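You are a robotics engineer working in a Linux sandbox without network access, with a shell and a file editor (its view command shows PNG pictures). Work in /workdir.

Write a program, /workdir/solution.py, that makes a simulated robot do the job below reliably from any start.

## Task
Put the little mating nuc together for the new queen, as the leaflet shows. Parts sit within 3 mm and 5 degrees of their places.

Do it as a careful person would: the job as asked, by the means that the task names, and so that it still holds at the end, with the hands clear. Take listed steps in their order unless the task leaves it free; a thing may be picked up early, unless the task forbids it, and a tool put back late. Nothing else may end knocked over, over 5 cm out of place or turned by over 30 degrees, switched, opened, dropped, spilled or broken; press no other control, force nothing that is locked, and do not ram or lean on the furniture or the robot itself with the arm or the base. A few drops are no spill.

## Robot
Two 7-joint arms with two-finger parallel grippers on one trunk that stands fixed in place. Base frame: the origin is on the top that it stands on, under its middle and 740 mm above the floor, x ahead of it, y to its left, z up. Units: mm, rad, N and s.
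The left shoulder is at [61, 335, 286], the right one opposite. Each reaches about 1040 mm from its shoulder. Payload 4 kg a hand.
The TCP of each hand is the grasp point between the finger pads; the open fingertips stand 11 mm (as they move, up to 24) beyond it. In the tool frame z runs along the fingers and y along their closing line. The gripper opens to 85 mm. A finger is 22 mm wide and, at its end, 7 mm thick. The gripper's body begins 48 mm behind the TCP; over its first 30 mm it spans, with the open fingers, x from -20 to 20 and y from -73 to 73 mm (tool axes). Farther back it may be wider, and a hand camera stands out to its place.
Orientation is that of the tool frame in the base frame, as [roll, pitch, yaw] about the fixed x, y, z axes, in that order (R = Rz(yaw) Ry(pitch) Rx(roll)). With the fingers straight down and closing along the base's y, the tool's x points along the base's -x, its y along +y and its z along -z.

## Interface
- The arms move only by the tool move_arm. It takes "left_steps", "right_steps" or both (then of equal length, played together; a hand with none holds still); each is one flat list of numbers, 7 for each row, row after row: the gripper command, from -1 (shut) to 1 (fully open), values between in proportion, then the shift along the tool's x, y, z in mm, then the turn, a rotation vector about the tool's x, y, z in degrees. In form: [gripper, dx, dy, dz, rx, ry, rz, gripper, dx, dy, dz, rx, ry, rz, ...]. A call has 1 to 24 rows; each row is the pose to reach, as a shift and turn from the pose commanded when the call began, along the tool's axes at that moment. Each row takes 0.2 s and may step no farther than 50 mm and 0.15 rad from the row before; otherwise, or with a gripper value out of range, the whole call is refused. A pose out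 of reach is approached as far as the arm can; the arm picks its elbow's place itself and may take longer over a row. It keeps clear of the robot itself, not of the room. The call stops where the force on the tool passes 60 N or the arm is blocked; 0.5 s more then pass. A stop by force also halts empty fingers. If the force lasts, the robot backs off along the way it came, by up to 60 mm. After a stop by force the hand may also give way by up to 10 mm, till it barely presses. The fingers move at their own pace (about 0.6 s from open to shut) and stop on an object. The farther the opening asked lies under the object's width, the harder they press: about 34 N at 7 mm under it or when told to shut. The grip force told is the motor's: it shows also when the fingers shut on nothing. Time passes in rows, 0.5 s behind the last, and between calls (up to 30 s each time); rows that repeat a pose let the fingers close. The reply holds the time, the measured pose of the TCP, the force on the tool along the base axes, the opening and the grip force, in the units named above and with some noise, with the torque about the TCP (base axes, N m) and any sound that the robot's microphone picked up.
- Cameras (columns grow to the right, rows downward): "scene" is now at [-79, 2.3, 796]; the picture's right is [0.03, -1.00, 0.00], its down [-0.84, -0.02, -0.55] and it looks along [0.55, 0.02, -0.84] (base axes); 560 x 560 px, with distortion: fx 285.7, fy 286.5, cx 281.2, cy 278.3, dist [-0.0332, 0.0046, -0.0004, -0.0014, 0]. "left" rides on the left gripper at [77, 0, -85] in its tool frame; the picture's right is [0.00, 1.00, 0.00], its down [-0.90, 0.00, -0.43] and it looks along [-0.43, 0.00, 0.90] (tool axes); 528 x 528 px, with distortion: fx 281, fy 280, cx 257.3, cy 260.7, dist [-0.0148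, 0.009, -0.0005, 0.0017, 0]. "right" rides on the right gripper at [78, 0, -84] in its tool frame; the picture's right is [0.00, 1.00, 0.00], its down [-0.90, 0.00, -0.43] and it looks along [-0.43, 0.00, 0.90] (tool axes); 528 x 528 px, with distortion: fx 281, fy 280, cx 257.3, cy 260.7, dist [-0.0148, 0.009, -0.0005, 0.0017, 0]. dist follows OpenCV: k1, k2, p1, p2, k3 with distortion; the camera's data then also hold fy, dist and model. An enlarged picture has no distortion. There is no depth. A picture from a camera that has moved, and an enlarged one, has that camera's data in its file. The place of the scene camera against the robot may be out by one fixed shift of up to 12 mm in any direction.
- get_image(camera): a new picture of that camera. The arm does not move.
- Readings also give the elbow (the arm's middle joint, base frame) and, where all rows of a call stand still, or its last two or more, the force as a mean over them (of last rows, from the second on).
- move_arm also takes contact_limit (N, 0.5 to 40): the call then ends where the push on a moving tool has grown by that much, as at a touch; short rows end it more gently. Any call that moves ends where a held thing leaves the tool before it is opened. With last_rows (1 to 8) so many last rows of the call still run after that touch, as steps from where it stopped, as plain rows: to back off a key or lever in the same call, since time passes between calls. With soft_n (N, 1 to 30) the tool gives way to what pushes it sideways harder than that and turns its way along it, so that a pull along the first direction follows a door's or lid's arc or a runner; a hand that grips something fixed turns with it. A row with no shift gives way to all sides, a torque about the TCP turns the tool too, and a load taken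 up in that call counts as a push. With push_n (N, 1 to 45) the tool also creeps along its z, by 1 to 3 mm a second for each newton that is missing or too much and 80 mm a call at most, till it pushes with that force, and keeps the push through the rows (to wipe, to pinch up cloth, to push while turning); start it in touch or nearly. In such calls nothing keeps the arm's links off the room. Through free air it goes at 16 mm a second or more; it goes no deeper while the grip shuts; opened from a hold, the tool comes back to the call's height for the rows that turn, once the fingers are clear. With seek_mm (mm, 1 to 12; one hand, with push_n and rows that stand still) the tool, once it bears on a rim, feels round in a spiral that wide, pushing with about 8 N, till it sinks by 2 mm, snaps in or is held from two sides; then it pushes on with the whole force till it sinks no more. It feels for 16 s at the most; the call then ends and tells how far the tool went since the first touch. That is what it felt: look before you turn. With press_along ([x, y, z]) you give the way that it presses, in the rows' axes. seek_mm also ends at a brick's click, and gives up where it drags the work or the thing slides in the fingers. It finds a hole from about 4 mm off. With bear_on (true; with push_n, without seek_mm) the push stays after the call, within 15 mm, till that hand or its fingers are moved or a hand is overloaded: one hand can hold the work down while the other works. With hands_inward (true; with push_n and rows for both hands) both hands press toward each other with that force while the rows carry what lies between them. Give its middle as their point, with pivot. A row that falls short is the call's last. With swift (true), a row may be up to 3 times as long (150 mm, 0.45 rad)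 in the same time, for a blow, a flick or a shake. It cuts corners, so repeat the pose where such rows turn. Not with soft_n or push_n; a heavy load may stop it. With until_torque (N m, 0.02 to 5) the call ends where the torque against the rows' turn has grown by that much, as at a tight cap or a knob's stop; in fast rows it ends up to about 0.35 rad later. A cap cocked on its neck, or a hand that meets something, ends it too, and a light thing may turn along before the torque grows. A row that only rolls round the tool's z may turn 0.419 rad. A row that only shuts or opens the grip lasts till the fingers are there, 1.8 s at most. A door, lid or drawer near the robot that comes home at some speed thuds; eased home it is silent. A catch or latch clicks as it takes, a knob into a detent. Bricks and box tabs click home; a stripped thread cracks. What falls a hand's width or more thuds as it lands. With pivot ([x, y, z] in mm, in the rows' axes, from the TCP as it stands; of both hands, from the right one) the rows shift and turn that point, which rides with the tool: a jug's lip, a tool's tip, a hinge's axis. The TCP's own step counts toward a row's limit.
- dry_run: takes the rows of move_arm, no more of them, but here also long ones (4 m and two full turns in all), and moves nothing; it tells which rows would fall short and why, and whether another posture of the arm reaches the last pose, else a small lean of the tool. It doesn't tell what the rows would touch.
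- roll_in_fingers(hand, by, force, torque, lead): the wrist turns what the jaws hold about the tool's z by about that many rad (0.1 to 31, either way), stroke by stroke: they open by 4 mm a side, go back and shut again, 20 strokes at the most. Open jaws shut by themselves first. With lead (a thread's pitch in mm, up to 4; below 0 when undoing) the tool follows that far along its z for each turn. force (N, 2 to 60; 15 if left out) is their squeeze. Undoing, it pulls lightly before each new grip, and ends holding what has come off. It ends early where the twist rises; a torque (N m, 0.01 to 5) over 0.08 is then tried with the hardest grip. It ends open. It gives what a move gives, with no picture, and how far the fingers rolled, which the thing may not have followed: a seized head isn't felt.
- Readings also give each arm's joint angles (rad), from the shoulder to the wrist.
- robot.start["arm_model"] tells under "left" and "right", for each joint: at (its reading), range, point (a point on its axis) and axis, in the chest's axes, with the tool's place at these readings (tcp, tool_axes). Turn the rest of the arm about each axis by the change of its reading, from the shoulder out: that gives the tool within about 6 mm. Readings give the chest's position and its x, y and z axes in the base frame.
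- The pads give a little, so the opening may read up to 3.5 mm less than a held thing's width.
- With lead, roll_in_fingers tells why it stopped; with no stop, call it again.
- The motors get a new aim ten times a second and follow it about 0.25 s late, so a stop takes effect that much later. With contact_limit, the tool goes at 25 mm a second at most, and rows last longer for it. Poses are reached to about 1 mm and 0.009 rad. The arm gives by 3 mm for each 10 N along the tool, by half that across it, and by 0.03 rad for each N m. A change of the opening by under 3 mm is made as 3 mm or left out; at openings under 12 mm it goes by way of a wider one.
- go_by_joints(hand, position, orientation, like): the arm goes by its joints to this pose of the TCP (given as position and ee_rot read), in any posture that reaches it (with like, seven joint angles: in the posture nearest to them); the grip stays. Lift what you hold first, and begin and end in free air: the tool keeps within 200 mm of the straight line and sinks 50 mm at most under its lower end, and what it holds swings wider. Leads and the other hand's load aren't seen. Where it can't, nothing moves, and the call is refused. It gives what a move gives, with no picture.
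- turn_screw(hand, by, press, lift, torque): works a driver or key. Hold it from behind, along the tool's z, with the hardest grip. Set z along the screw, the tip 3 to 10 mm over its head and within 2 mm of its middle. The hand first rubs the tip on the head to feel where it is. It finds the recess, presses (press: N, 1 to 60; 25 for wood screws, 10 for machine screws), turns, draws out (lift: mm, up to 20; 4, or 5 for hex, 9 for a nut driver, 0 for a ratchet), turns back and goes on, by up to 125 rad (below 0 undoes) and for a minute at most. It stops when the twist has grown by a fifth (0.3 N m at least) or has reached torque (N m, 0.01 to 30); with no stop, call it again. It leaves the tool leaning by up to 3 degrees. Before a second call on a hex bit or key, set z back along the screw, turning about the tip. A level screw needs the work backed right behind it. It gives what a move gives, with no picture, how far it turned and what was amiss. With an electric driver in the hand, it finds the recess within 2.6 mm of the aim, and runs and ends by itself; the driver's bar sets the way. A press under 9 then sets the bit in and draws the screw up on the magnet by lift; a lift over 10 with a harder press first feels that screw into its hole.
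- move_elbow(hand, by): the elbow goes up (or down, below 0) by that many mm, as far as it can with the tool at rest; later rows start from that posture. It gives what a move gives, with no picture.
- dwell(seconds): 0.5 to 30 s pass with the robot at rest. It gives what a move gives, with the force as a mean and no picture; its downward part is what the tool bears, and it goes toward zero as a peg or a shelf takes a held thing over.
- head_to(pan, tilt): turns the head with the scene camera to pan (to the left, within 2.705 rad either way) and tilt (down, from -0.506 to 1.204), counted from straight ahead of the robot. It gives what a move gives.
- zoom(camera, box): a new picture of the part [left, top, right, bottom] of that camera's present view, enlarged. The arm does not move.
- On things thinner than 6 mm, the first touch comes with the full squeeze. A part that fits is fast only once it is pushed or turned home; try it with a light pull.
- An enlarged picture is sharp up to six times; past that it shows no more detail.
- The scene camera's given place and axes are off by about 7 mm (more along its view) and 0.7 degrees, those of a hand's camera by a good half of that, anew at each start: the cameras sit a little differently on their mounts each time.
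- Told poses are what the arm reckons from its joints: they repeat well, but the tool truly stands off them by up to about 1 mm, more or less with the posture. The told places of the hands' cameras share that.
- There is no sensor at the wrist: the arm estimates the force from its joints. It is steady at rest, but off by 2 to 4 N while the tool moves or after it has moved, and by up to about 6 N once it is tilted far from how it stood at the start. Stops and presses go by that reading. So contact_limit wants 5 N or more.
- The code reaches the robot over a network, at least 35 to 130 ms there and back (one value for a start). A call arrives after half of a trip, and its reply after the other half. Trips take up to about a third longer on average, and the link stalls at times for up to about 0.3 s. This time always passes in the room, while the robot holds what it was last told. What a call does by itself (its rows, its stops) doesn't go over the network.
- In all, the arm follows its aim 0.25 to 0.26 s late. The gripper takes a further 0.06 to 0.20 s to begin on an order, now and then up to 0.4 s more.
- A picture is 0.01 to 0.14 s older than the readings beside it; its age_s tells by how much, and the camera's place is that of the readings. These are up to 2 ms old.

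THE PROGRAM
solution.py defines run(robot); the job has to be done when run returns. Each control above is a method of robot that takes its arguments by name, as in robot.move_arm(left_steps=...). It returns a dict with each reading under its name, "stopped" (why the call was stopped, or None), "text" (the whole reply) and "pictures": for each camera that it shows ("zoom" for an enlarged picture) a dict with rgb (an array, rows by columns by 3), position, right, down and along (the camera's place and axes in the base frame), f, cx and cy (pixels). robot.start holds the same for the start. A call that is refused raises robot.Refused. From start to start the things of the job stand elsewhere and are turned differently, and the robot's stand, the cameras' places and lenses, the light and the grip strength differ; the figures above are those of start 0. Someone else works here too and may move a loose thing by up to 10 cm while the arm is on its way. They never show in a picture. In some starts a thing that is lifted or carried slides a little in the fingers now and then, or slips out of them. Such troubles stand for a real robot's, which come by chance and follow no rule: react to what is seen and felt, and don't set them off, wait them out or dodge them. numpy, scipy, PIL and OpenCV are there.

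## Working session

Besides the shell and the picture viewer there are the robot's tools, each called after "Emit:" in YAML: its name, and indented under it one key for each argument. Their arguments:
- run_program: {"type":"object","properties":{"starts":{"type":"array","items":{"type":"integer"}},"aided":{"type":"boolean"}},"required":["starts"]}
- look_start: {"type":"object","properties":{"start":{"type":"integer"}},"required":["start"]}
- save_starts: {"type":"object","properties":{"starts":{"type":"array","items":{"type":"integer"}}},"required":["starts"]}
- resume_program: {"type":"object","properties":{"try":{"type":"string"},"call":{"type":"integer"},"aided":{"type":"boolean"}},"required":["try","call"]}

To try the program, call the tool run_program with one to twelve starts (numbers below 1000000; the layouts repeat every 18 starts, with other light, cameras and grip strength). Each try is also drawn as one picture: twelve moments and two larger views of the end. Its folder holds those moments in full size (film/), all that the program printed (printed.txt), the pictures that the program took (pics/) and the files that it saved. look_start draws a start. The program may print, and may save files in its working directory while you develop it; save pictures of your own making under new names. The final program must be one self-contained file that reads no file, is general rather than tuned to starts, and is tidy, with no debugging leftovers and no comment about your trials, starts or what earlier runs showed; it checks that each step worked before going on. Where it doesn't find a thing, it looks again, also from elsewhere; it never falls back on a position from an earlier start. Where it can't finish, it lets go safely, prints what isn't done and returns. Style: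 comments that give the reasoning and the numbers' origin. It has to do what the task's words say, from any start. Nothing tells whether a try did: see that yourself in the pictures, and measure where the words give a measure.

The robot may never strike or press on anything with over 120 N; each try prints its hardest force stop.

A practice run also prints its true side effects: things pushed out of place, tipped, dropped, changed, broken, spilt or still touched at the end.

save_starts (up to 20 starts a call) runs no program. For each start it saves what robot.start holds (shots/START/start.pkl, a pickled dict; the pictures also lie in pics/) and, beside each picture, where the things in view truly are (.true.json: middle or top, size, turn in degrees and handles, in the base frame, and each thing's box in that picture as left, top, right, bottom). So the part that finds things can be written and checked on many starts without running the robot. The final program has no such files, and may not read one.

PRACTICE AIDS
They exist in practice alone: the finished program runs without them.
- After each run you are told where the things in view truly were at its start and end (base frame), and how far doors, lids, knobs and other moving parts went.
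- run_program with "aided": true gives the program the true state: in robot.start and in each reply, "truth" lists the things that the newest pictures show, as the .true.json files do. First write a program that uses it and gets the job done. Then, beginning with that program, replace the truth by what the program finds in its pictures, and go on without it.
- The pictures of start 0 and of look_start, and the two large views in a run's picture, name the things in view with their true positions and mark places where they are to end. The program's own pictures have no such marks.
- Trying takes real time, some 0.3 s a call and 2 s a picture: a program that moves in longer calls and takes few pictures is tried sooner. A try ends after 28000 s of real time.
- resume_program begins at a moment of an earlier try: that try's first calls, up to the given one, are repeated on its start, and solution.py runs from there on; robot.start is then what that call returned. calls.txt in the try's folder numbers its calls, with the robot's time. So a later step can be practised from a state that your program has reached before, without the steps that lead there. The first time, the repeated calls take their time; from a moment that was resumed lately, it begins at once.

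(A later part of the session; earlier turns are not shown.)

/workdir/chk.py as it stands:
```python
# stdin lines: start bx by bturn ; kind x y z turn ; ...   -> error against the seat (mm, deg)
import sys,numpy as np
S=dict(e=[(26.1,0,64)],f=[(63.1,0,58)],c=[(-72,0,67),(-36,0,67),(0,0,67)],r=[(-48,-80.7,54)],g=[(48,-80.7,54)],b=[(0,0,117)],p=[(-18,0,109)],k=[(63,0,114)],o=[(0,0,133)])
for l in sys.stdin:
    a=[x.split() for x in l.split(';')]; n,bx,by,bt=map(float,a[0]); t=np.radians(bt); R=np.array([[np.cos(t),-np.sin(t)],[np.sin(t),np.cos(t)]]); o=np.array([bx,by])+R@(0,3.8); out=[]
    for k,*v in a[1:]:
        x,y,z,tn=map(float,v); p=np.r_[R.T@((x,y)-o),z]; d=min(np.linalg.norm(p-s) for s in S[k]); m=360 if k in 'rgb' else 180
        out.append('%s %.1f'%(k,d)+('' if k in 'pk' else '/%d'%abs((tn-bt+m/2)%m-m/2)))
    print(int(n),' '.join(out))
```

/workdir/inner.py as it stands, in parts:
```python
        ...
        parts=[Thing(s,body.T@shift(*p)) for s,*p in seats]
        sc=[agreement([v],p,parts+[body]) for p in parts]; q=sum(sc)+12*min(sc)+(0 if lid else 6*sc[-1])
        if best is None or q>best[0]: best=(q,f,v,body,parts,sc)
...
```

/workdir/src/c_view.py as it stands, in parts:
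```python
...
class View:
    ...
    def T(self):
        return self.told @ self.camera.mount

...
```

Emit:
run_program:
  starts: [173,174,175,176,177,178]

```text
start 173: the program ran to its end; ended at 462 s after 313 calls; force stops 0; side effects: none; picture: runs/030_start173/film.png
truly, at the start (base frame, mm): nuc body middle [411.0, 34.0, 63.0], turned -54.0 degrees; queen excluder middle [277.0, -275.0, 52.0], turned 45.0 degrees; fondant feeder middle [160.0, -81.0, 46.0], turned 13.0 degrees; comb frame middle [400.0, -152.0, 48.0], turned 45.0 degrees; comb frame middle [359.0, -193.0, 48.0], turned 45.0 degrees; comb frame middle [318.0, -234.0, 48.0], turned 45.0 degrees; entrance slide middle [585.0, -75.0, 16.0], turned 59.0 degrees; vent slide middle [534.0, 97.0, 12.0], turned 89.0 degrees; crown board middle [727.0, 157.0, 28.0], turned 45.0 degrees; cell plug middle [590.0, -25.0, 28.0], turned 45.0 degrees; feed hole cork middle [639.0, 23.0, 33.0], turned 45.0 degrees; nuc roof middle [609.0, 274.0, 36.0], turned 45.0 degrees; nuc leaflet middle [293.0, 302.0, 133.0], turned 52.0 degrees; nuc board middle [470.0, 25.0, 16.0], turned 45.0 degrees
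truly, at the end (base frame, mm): nuc body middle [411.0, 34.0, 63.0], turned -54.0 degrees; queen excluder middle [431.0, 16.0, 64.0], turned 126.0 degrees; fondant feeder middle [452.0, -15.0, 58.0], turned -53.0 degrees; comb frame middle [372.0, 95.0, 67.0], turned 126.0 degrees; comb frame middle [394.0, 66.0, 67.0], turned 127.0 degrees; comb frame middle [415.0, 37.0, 67.0], turned 126.0 degrees; entrance slide middle [321.0, 26.0, 54.0], turned -54.0 degrees; vent slide middle [378.0, -50.0, 54.0], turned -54.0 degrees; crown board middle [415.0, 37.0, 117.0], turned -53.0 degrees; cell plug middle [405.0, 51.0, 109.0], turned 38.0 degrees; feed hole cork middle [452.0, -15.0, 114.0], turned 37.0 degrees; nuc roof middle [414.0, 36.0, 133.0], turned 126.0 degrees; nuc leaflet middle [293.0, 302.0, 133.0], turned 52.0 degrees; red t-shirt middle [599.0, 554.0, 32.0], its own corners (two of the hem, then the upper outer ends) [[658.0, 502.0, 1.0], [601.0, 546.0, 1.0], [634.0, 659.0, 1.0], [584.0, 461.0, 1.0]], the middle of its top edge [556.0, 629.0, 5.0], 20% lying open
The queen excluder is in.
The feeder is in.
The comb frame is in.
The comb frame is in.
The comb frame is in.
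The vent slide is in.
The entrance slide is in.
The crown board is in.
The cork is in.
The cell plug is in.
The roof is in.
The nuc is put together.

start 174: the program ran to its end; ended at 490 s after 302 calls; force stops 0; side effects: none; picture: runs/030_start174/film.png
truly, at the start (base frame, mm): nuc body middle [423.0, 66.0, 63.0], turned -178.0 degrees; queen excluder middle [551.0, -243.0, 52.0], turned 91.0 degrees; fondant feeder middle [387.0, -212.0, 46.0], turned -113.0 degrees; comb frame middle [547.0, -70.0, 48.0], turned 91.0 degrees; comb frame middle [549.0, -128.0, 48.0], turned 91.0 degrees; comb frame middle [550.0, -186.0, 48.0], turned 91.0 degrees; entrance slide middle [438.0, -96.0, 12.0], turned 153.0 degrees; vent slide middle [432.0, 193.0, 12.0], turned -82.0 degrees; crown board middle [551.0, 381.0, 28.0], turned 91.0 degrees; cell plug middle [565.0, 171.0, 26.0], turned -74.0 degrees; feed hole cork middle [586.0, 224.0, 33.0], turned 91.0 degrees; nuc roof middle [385.0, 377.0, 36.0], turned 91.0 degrees; nuc board middle [469.0, 104.0, 16.0], turned 91.0 degrees; nuc leaflet middle [169.0, 58.0, 133.0], turned 91.0 degrees
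truly, at the end (base frame, mm): nuc body middle [423.0, 66.0, 63.0], turned -178.0 degrees; comb frame middle [495.0, 65.0, 67.0], turned 2.0 degrees; comb frame middle [459.0, 63.0, 67.0], turned 2.0 degrees; comb frame middle [423.0, 62.0, 67.0], turned 2.0 degrees; entrance slide middle [468.0, 145.0, 54.0], turned -178.0 degrees; vent slide middle [372.0, 142.0, 54.0], turned -178.0 degrees; crown board middle [423.0, 62.0, 117.0], turned -178.0 degrees; cell plug middle [441.0, 62.0, 109.0], turned -63.0 degrees; feed hole cork middle [360.0, 59.0, 114.0], turned 92.0 degrees; nuc roof middle [423.0, 61.0, 133.0], turned 2.0 degrees; red t-shirt middle [182.0, 566.0, 32.0], its own corners (two of the hem, then the upper outer ends) [[261.0, 570.0, 1.0], [189.0, 562.0, 1.0], [133.0, 664.0, 1.0], [237.0, 489.0, 1.0]], the middle of its top edge [98.0, 588.0, 5.0], 20% lying open
The queen excluder is in.
The feeder is in.
The comb frame is in.
The comb frame is in.
The comb frame is in.
The vent slide is in.
The entrance slide is in.
The crown board is in.
The cork is in.
The cell plug is in.
The roof is in.
The nuc is put together.

start 175: the program ran to its end; ended at 603 s after 356 calls; force stops 0; side effects: none; picture: runs/030_start175/film.png
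truly, at the start (base frame, mm): nuc body middle [419.0, 88.0, 63.0], turned 48.0 degrees; queen excluder middle [289.0, -264.0, 52.0], turned 46.0 degrees; fondant feeder middle [146.0, -56.0, 44.0], turned -50.0 degrees; comb frame middle [409.0, -139.0, 48.0], turned 46.0 degrees; comb frame middle [369.0, -181.0, 48.0], turned 46.0 degrees; comb frame middle [329.0, -223.0, 48.0], turned 46.0 degrees; entrance slide middle [594.0, -38.0, 21.0], turned 104.0 degrees; vent slide middle [509.0, -38.0, 21.0], turned -175.0 degrees; crown board middle [731.0, 176.0, 28.0], turned 46.0 degrees; cell plug middle [567.0, 1.0, 26.0], turned -47.0 degrees; feed hole cork middle [645.0, 40.0, 33.0], turned 46.0 degrees; nuc roof middle [612.0, 291.0, 36.0], turned 46.0 degrees; nuc leaflet middle [256.0, 244.0, 133.0], turned 42.0 degrees; nuc board middle [477.0, 39.0, 16.0], turned 46.0 degrees
truly, at the end (base frame, mm): nuc body middle [419.0, 88.0, 63.0], turned 48.0 degrees; comb frame middle [367.0, 37.0, 67.0], turned 48.0 degrees; entrance slide middle [444.0, 0.0, 54.0], turned 48.0 degrees; vent slide middle [509.0, 71.0, 54.0], turned 48.0 degrees; crown board middle [416.0, 90.0, 117.0], turned 47.0 degrees; cell plug middle [404.0, 77.0, 109.0], turned -45.0 degrees; feed hole cork middle [458.0, 137.0, 114.0], turned 48.0 degrees; nuc roof middle [416.0, 90.0, 133.0], turned 47.0 degrees; nuc leaflet middle [256.0, 244.0, 133.0], turned 42.0 degrees; red t-shirt middle [599.0, 554.0, 32.0], its own corners (two of the hem, then the upper outer ends) [[659.0, 502.0, 1.0], [601.0, 546.0, 1.0], [634.0, 659.0, 1.0], [584.0, 461.0, 1.0]], the middle of its top edge [556.0, 629.0, 5.0], 20% lying open
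The queen excluder is in.
Trying again: the feeder has left the fingers
The feeder is in.
The comb frame is in.
The comb frame is in.
The comb frame is in.
The vent slide is in.
The entrance slide is in.
The crown board is in.
The cork is in.
The cell plug is in.
The roof is in.
The nuc is put together.

start 176: the program ran to its end; ended at 620 s after 385 calls; force stops 0; side effects: none; picture: runs/030_start176/film.png
truly, at the start (base frame, mm): nuc body middle [423.0, 82.0, 63.0], turned 79.0 degrees; queen excluder middle [544.0, -240.0, 52.0], turned 91.0 degrees; fondant feeder middle [404.0, -141.0, 46.0], turned 92.0 degrees; comb frame middle [540.0, -67.0, 48.0], turned 91.0 degrees; comb frame middle [541.0, -125.0, 48.0], turned 91.0 degrees; comb frame middle [543.0, -183.0, 48.0], turned 91.0 degrees; entrance slide middle [633.0, -66.0, 9.0], turned -137.0 degrees; vent slide middle [588.0, 89.0, 46.0], turned 91.0 degrees; crown board middle [544.0, 383.0, 28.0], turned 91.0 degrees; cell plug middle [546.0, 87.0, 26.0], turned -19.0 degrees; feed hole cork middle [579.0, 227.0, 33.0], turned 91.0 degrees; nuc roof middle [378.0, 380.0, 36.0], turned 91.0 degrees; nuc board middle [462.0, 106.0, 16.0], turned 91.0 degrees; nuc leaflet middle [178.0, 24.0, 133.0], turned 90.0 degrees
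truly, at the end (base frame, mm): nuc body middle [423.0, 82.0, 63.0], turned 78.0 degrees; queen excluder middle [424.0, 108.0, 64.0], turned 78.0 degrees; fondant feeder middle [431.0, 145.0, 58.0], turned 79.0 degrees; comb frame middle [404.0, 12.0, 67.0], turned 79.0 degrees; comb frame middle [411.0, 47.0, 67.0], turned 79.0 degrees; comb frame middle [419.0, 82.0, 67.0], turned -101.0 degrees; entrance slide middle [489.0, 19.0, 54.0], turned 78.0 degrees; vent slide middle [508.0, 113.0, 54.0], turned 78.0 degrees; crown board middle [420.0, 81.0, 117.0], turned 78.0 degrees; cell plug middle [416.0, 65.0, 109.0], turned -6.0 degrees; feed hole cork middle [432.0, 143.0, 114.0], turned 78.0 degrees; nuc roof middle [418.0, 82.0, 133.0], turned -101.0 degrees; red t-shirt middle [182.0, 566.0, 32.0], its own corners (two of the hem, then the upper outer ends) [[261.0, 570.0, 1.0], [189.0, 562.0, 1.0], [133.0, 664.0, 1.0], [237.0, 489.0, 1.0]], the middle of its top edge [98.0, 588.0, 5.0], 20% lying open
The queen excluder is in.
The feeder is in.
The comb frame is in.
The comb frame is in.
The comb frame is in.
Trying again: the left hand got no proper grip on the vent slide
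The vent slide is in.
The entrance slide is in.
Trying again: the crown board is not where it was
The crown board is in.
The cork is in.
The cell plug is in.
Trying again: the roof has left the fingers
Trying again: the roof is not where it was
The roof is in.
The nuc is put together.

start 177: the program ran to its end; ended at 489 s after 293 calls; force stops 0; side effects: none; picture: runs/030_start177/film.png
truly, at the start (base frame, mm): nuc body middle [461.0, 59.0, 63.0], turned -148.0 degrees; queen excluder middle [277.0, -275.0, 52.0], turned 45.0 degrees; fondant feeder middle [179.0, -71.0, 46.0], turned 36.0 degrees; comb frame middle [400.0, -152.0, 48.0], turned 45.0 degrees; comb frame middle [359.0, -193.0, 48.0], turned 45.0 degrees; comb frame middle [317.0, -234.0, 48.0], turned 45.0 degrees; entrance slide middle [505.0, -171.0, 12.0], turned -48.0 degrees; vent slide middle [545.0, -79.0, 46.0], turned 45.0 degrees; crown board middle [727.0, 157.0, 28.0], turned 45.0 degrees; cell plug middle [590.0, -25.0, 28.0], turned 45.0 degrees; feed hole cork middle [639.0, 23.0, 33.0], turned 45.0 degrees; nuc roof middle [610.0, 274.0, 36.0], turned 45.0 degrees; nuc leaflet middle [284.0, 284.0, 133.0], turned 38.0 degrees; nuc board middle [470.0, 25.0, 16.0], turned 45.0 degrees
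truly, at the end (base frame, mm): nuc body middle [461.0, 59.0, 63.0], turned -148.0 degrees; queen excluder middle [441.0, 42.0, 64.0], turned 32.0 degrees; fondant feeder middle [412.0, 22.0, 58.0], turned 32.0 degrees; comb frame middle [525.0, 93.0, 67.0], turned 32.0 degrees; comb frame middle [494.0, 75.0, 67.0], turned 32.0 degrees; comb frame middle [463.0, 55.0, 67.0], turned 33.0 degrees; entrance slide middle [460.0, 150.0, 54.0], turned -148.0 degrees; vent slide middle [379.0, 99.0, 54.0], turned -148.0 degrees; crown board middle [463.0, 56.0, 117.0], turned -147.0 degrees; cell plug middle [478.0, 65.0, 109.0], turned 32.0 degrees; feed hole cork middle [410.0, 21.0, 114.0], turned 32.0 degrees; nuc roof middle [462.0, 56.0, 133.0], turned 33.0 degrees; nuc leaflet middle [284.0, 284.0, 133.0], turned 38.0 degrees; red t-shirt middle [599.0, 554.0, 32.0], its own corners (two of the hem, then the upper outer ends) [[659.0, 502.0, 1.0], [601.0, 546.0, 1.0], [634.0, 659.0, 1.0], [584.0, 461.0, 1.0]], the middle of its top edge [556.0, 629.0, 5.0], 20% lying open
The queen excluder is in.
The feeder is in.
The comb frame is in.
The comb frame is in.
The comb frame is in.
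The vent slide is in.
The entrance slide is in.
The crown board is in.
The cork is in.
The cell plug is in.
The roof is in.
The nuc is put together.

start 178: the program ran to its end; ended at 524 s after 328 calls; force stops 0; side effects: none; picture: runs/030_start178/film.png
truly, at the start (base frame, mm): nuc body middle [438.0, 65.0, 63.0], turned -176.0 degrees; queen excluder middle [540.0, -248.0, 52.0], turned 90.0 degrees; fondant feeder middle [408.0, -266.0, 46.0], turned 52.0 degrees; comb frame middle [540.0, -75.0, 48.0], turned 90.0 degrees; comb frame middle [540.0, -133.0, 48.0], turned 90.0 degrees; comb frame middle [540.0, -191.0, 48.0], turned 90.0 degrees; entrance slide middle [618.0, 138.0, 13.0], turned 138.0 degrees; vent slide middle [445.0, 204.0, 12.0], turned 120.0 degrees; crown board middle [553.0, 375.0, 28.0], turned 90.0 degrees; cell plug middle [529.0, 182.0, 26.0], turned 126.0 degrees; feed hole cork middle [585.0, 218.0, 33.0], turned 90.0 degrees; nuc roof middle [387.0, 375.0, 36.0], turned 90.0 degrees; nuc board middle [465.0, 100.0, 16.0], turned 90.0 degrees; nuc leaflet middle [170.0, -2.0, 133.0], turned 94.0 degrees
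truly, at the end (base frame, mm): nuc body middle [438.0, 65.0, 63.0], turned -176.0 degrees; comb frame middle [510.0, 67.0, 67.0], turned 4.0 degrees; entrance slide middle [481.0, 145.0, 54.0], turned -176.0 degrees; vent slide middle [385.0, 139.0, 54.0], turned -176.0 degrees; crown board middle [438.0, 61.0, 117.0], turned -176.0 degrees; cell plug middle [456.0, 61.0, 109.0], turned 119.0 degrees; feed hole cork middle [375.0, 57.0, 114.0], turned 93.0 degrees; nuc roof middle [438.0, 59.0, 133.0], turned 4.0 degrees; red t-shirt middle [182.0, 566.0, 32.0], its own corners (two of the hem, then the upper outer ends) [[261.0, 570.0, 1.0], [189.0, 562.0, 1.0], [133.0, 664.0, 1.0], [237.0, 489.0, 1.0]], the middle of its top edge [98.0, 588.0, 5.0], 20% lying open
The queen excluder is in.
The feeder is in.
The comb frame is in.
The comb frame is in.
The comb frame is in.
The vent slide is in.
The entrance slide is in.
The crown board is in.
The cork is in.
The cell plug is in.
The roof is in.
The nuc is put together.
```

```bash
cd /workdir && export OMP_NUM_THREADS=1 OPENBLAS_NUM_THREADS=1 && python chk.py <<'E'
173 411 34 -54;e 431 16 64 126;f 452 -15 58 -53;c 372 95 67 126;c 394 66 67 127;c 415 37 67 126;r 321 26 54 -54;g 378 -50 54 -54;b 415 37 117 -53;p 405 51 109 38;k 452 -15 114 37;o 414 36 133 126
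174 423 66 -178;c 495 65 67 2;c 459 63 67 2;c 423 62 67 2;r 468 145 54 -178;g 372 142 54 -178;b 423 62 117 -178;p 441 62 109 -63;k 360 59 114 92;o 423 61 133 2
175 419 88 48;c 367 37 67 48;r 444 0 54 48;g 509 71 54 48;b 416 90 117 47;p 404 77 109 -45;k 458 137 114 48;o 416 90 133 47
176 423 82 78.3;e 424 108 64 78;f 431 145 58 79;c 404 12 67 79;c 411 47 67 79;c 419 82 67 -101;r 489 19 54 78;g 508 113 54 78;b 420 81 117 78;p 416 65 109 -6;k 432 143 114 78;o 418 82 133 -101
177 461 59 -148;e 441 42 64 32;f 412 22 58 32;c 525 93 67 32;c 494 75 67 32;c 463 55 67 33;r 460 150 54 -148;g 379 99 54 -148;b 463 56 117 -147;p 478 65 109 32;k 410 21 114 32;o 462 56 133 33
178 438 65 -176;c 510 67 67 4;r 481 145 54 -176;g 385 139 54 -176;b 438 61 117 -176;p 456 61 109 119;k 375 57 114 93;o 438 59 133 4
E
python inner.py 030 174,423,66,-178 175,419,88,48 178,438,65,-176; cmp solution.py runs/030_start178/solution.py && echo same
```

```text
173 e 1.8/0 f 0.9/1 c 0.6/0 c 1.3/1 c 1.2/0 r 1.7/0 g 1.0/0 b 1.2/1 p 1.5 k 0.9 o 0.2/0
174 c 0.3/0 c 0.5/0 c 0.2/0 r 0.6/0 g 0.9/0 b 0.2/0 p 0.8 k 1.0 o 1.2/0
175 c 1.0/0 r 0.9/0 g 1.4/0 b 0.6/1 p 0.2 k 0.5 o 0.6/1
176 e 0.7/0 f 1.2/0 c 0.7/0 c 1.1/0 c 0.8/0 r 0.6/0 g 0.4/0 b 1.9/0 p 0.4 k 1.5 o 1.5/0
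177 e 0.1/0 f 2.5/0 c 1.3/0 c 0.5/0 c 0.8/1 r 1.0/0 g 0.6/0 b 0.2/1 p 0.4 k 1.5 o 1.0/1
178 c 0.8/0 r 0.5/0 g 0.7/0 b 0.3/0 p 1.5 k 0.5 o 2.2/0
174 162_zoom.json [0.33 0.14 0.25 0.32 0.54] off by ['0.8', '1.2', '0.9', '0.8', '0.8']
175 308_zoom.json [0.12 0.04 0.36 0.35 0.27] off by ['0.9', '0.8', '2.0', '1.8', '0.3']
178 170_zoom.json [0.26 0.23 0.26 0.32 0.69] off by ['0.4', '1.3', '1.9', '1.1', '0.5']
same
```

View /workdir/m.png

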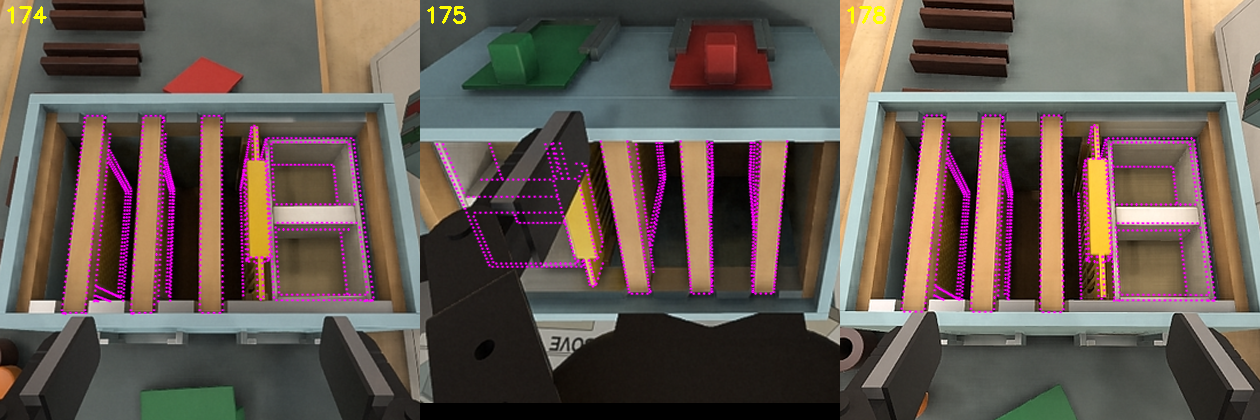

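```bash
cd /workdir && export OMP_NUM_THREADS=1 OPENBLAS_NUM_THREADS=1 && python - <<'E'
import numpy as np
D="""161 391 3 -103.4 381 -60 389 -24 380 -60
162 438 57 45 481 105 453 79 480 104
163 504 34 45 545 81 519 55 nan nan
164 421 95 56 453 149 432 119 453 149
165 386 -45 157 325 -24 360 -39 326 -24
166 442 76 45 482 123 458 97 483 123
167 438 57 45 480 104 454 78 479 104
168 450 55 47 490 102 nan nan 490 104
173 411 34 -54 452 -15 431 16 452 -15
176 423 82 78.3 431 145 424 108 432 143
177 461 59 -148 412 22 441 42 410 21"""
for l in D.split('\n'):
    n,bx,by,bt,*v=map(float,l.split()); t=np.radians(bt); R=np.array([[np.cos(t),-np.sin(t)],[np.sin(t),np.cos(t)]]); o=np.array([bx,by])+R@(0,3.8)
    print(int(n),[(R.T@(np.array(v[i:i+2])-o)).round(1).tolist() for i in (0,2,4)])
E
sed -n 32,48p src/b_parts.py; grep -n "^FEEDER" -A4 src/b_parts.py
sed 's/q=sum(sc)+12\*min(sc)+(0 if lid else 6\*sc\[-1\])/q=sc[1]*10+min(sc)*10/' inner.py > inner2.py; python inner2.py 030 175,419,88,48 177,461,59,-148
```

```text
161 [[63.6, 1.1], [26.7, 0.5], [63.8, 0.1]]
162 [[64.3, -0.3], [26.2, 1.1], [62.9, -0.3]]
163 [[62.2, 0.4], [25.5, 0.4], [nan, nan]]
164 [[62.7, -0.1], [26.0, 0.5], [62.7, -0.1]]
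165 [[64.4, 0.7], [26.3, 0.8], [63.4, 0.3]]
166 [[61.5, 1.1], [26.2, -0.3], [62.2, 0.4]]
167 [[62.9, -0.3], [26.2, -0.3], [62.2, 0.4]]
168 [[61.7, -1.0], [nan, nan], [63.1, 0.4]]
173 [[63.7, 0.6], [26.3, 1.8], [63.7, 0.6]]
176 [[63.3, 1.1], [25.7, 0.5], [61.6, -0.2]]
177 [[61.2, 1.6], [26.0, 0.0], [63.4, 1.4]]
def body_shape():
    solids = [box(-94, 94, -54, 54, 0, 12, "wood")]
    for s in (1, -1):
        solids += [box(-108, 108, s * 61, s * 68, 0, 107, "blue"), box(s * 101, s * 108, -61, 61, 0, 107, "blue"),
                   box(-101, 101, s * 54, s * 61, 0, 85, "blue"), box(s * 94, s * 101, -54, 54, 0, 85, "blue"),
                   box(s * 94, s * 101, -61, 61, 85, 99, "wood"),
                   box(s * CHANNEL - 25, s * CHANNEL + 25, -75.6, -68, 4, 8, "steel")]
        for a, b in zip([-94] + [x + 6.75 for x in NOTCHES], [x - 6.75 for x in NOTCHES] + [94]):
            tooth = [(a, 85), (b, 85), (b, 96), (b - 2 * (b < 94), 99), (a + 2 * (a > -94), 99), (a, 96)]
            solids.append(prism(tooth, 1, s * 54, s * 61, "steel"))
        for k in (1, -1):
            solids += [box(GROOVE + k * 2.25, GROOVE + k * 6.1, s * 48, s * 54, 12, 84.5, "wood"),
                       box(s * CHANNEL + k * 25, s * CHANNEL + k * 29, -75.6, -68, 4, 49, "steel"),
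                       box(s * CHANNEL + k * 19, s * CHANNEL + k * 25, -75.6, -72.6, 8, 49, "steel")]
    return Shape(solids, 4)


73:FEEDER = Shape([box(-25, 25, -49, 49, 3, 46, "fondant"), box(-25, 25, -6, 6, 62, 74, "white"),
74-                box(-25, 25, -49, 49, 0, 3, "white"),
75-                *(box(s * 25, s * 28, -52, 52, 0, 74, "white") for s in (1, -1)),
76-                *(box(-25, 25, s * 49, s * 52, 0, 74, "white") for s in (1, -1))])
77-RED, GREEN = slide_shape("red"), slide_shape("green")
175 175_zoom.json [0.23 0.3  0.17 0.31 0.01] off by ['1.5', '1.5', '1.1', '0.6', '0.7']
177 213_zoom.json [0.31 0.28 0.53 0.42 0.36] off by ['0.7', '1.5', '1.6', '1.6', '1.0']
```

View /workdir/m.png

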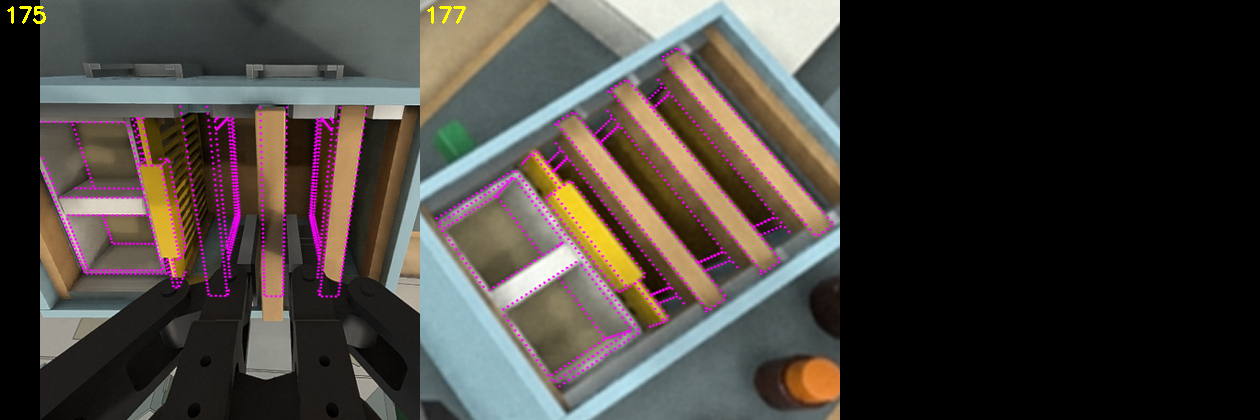

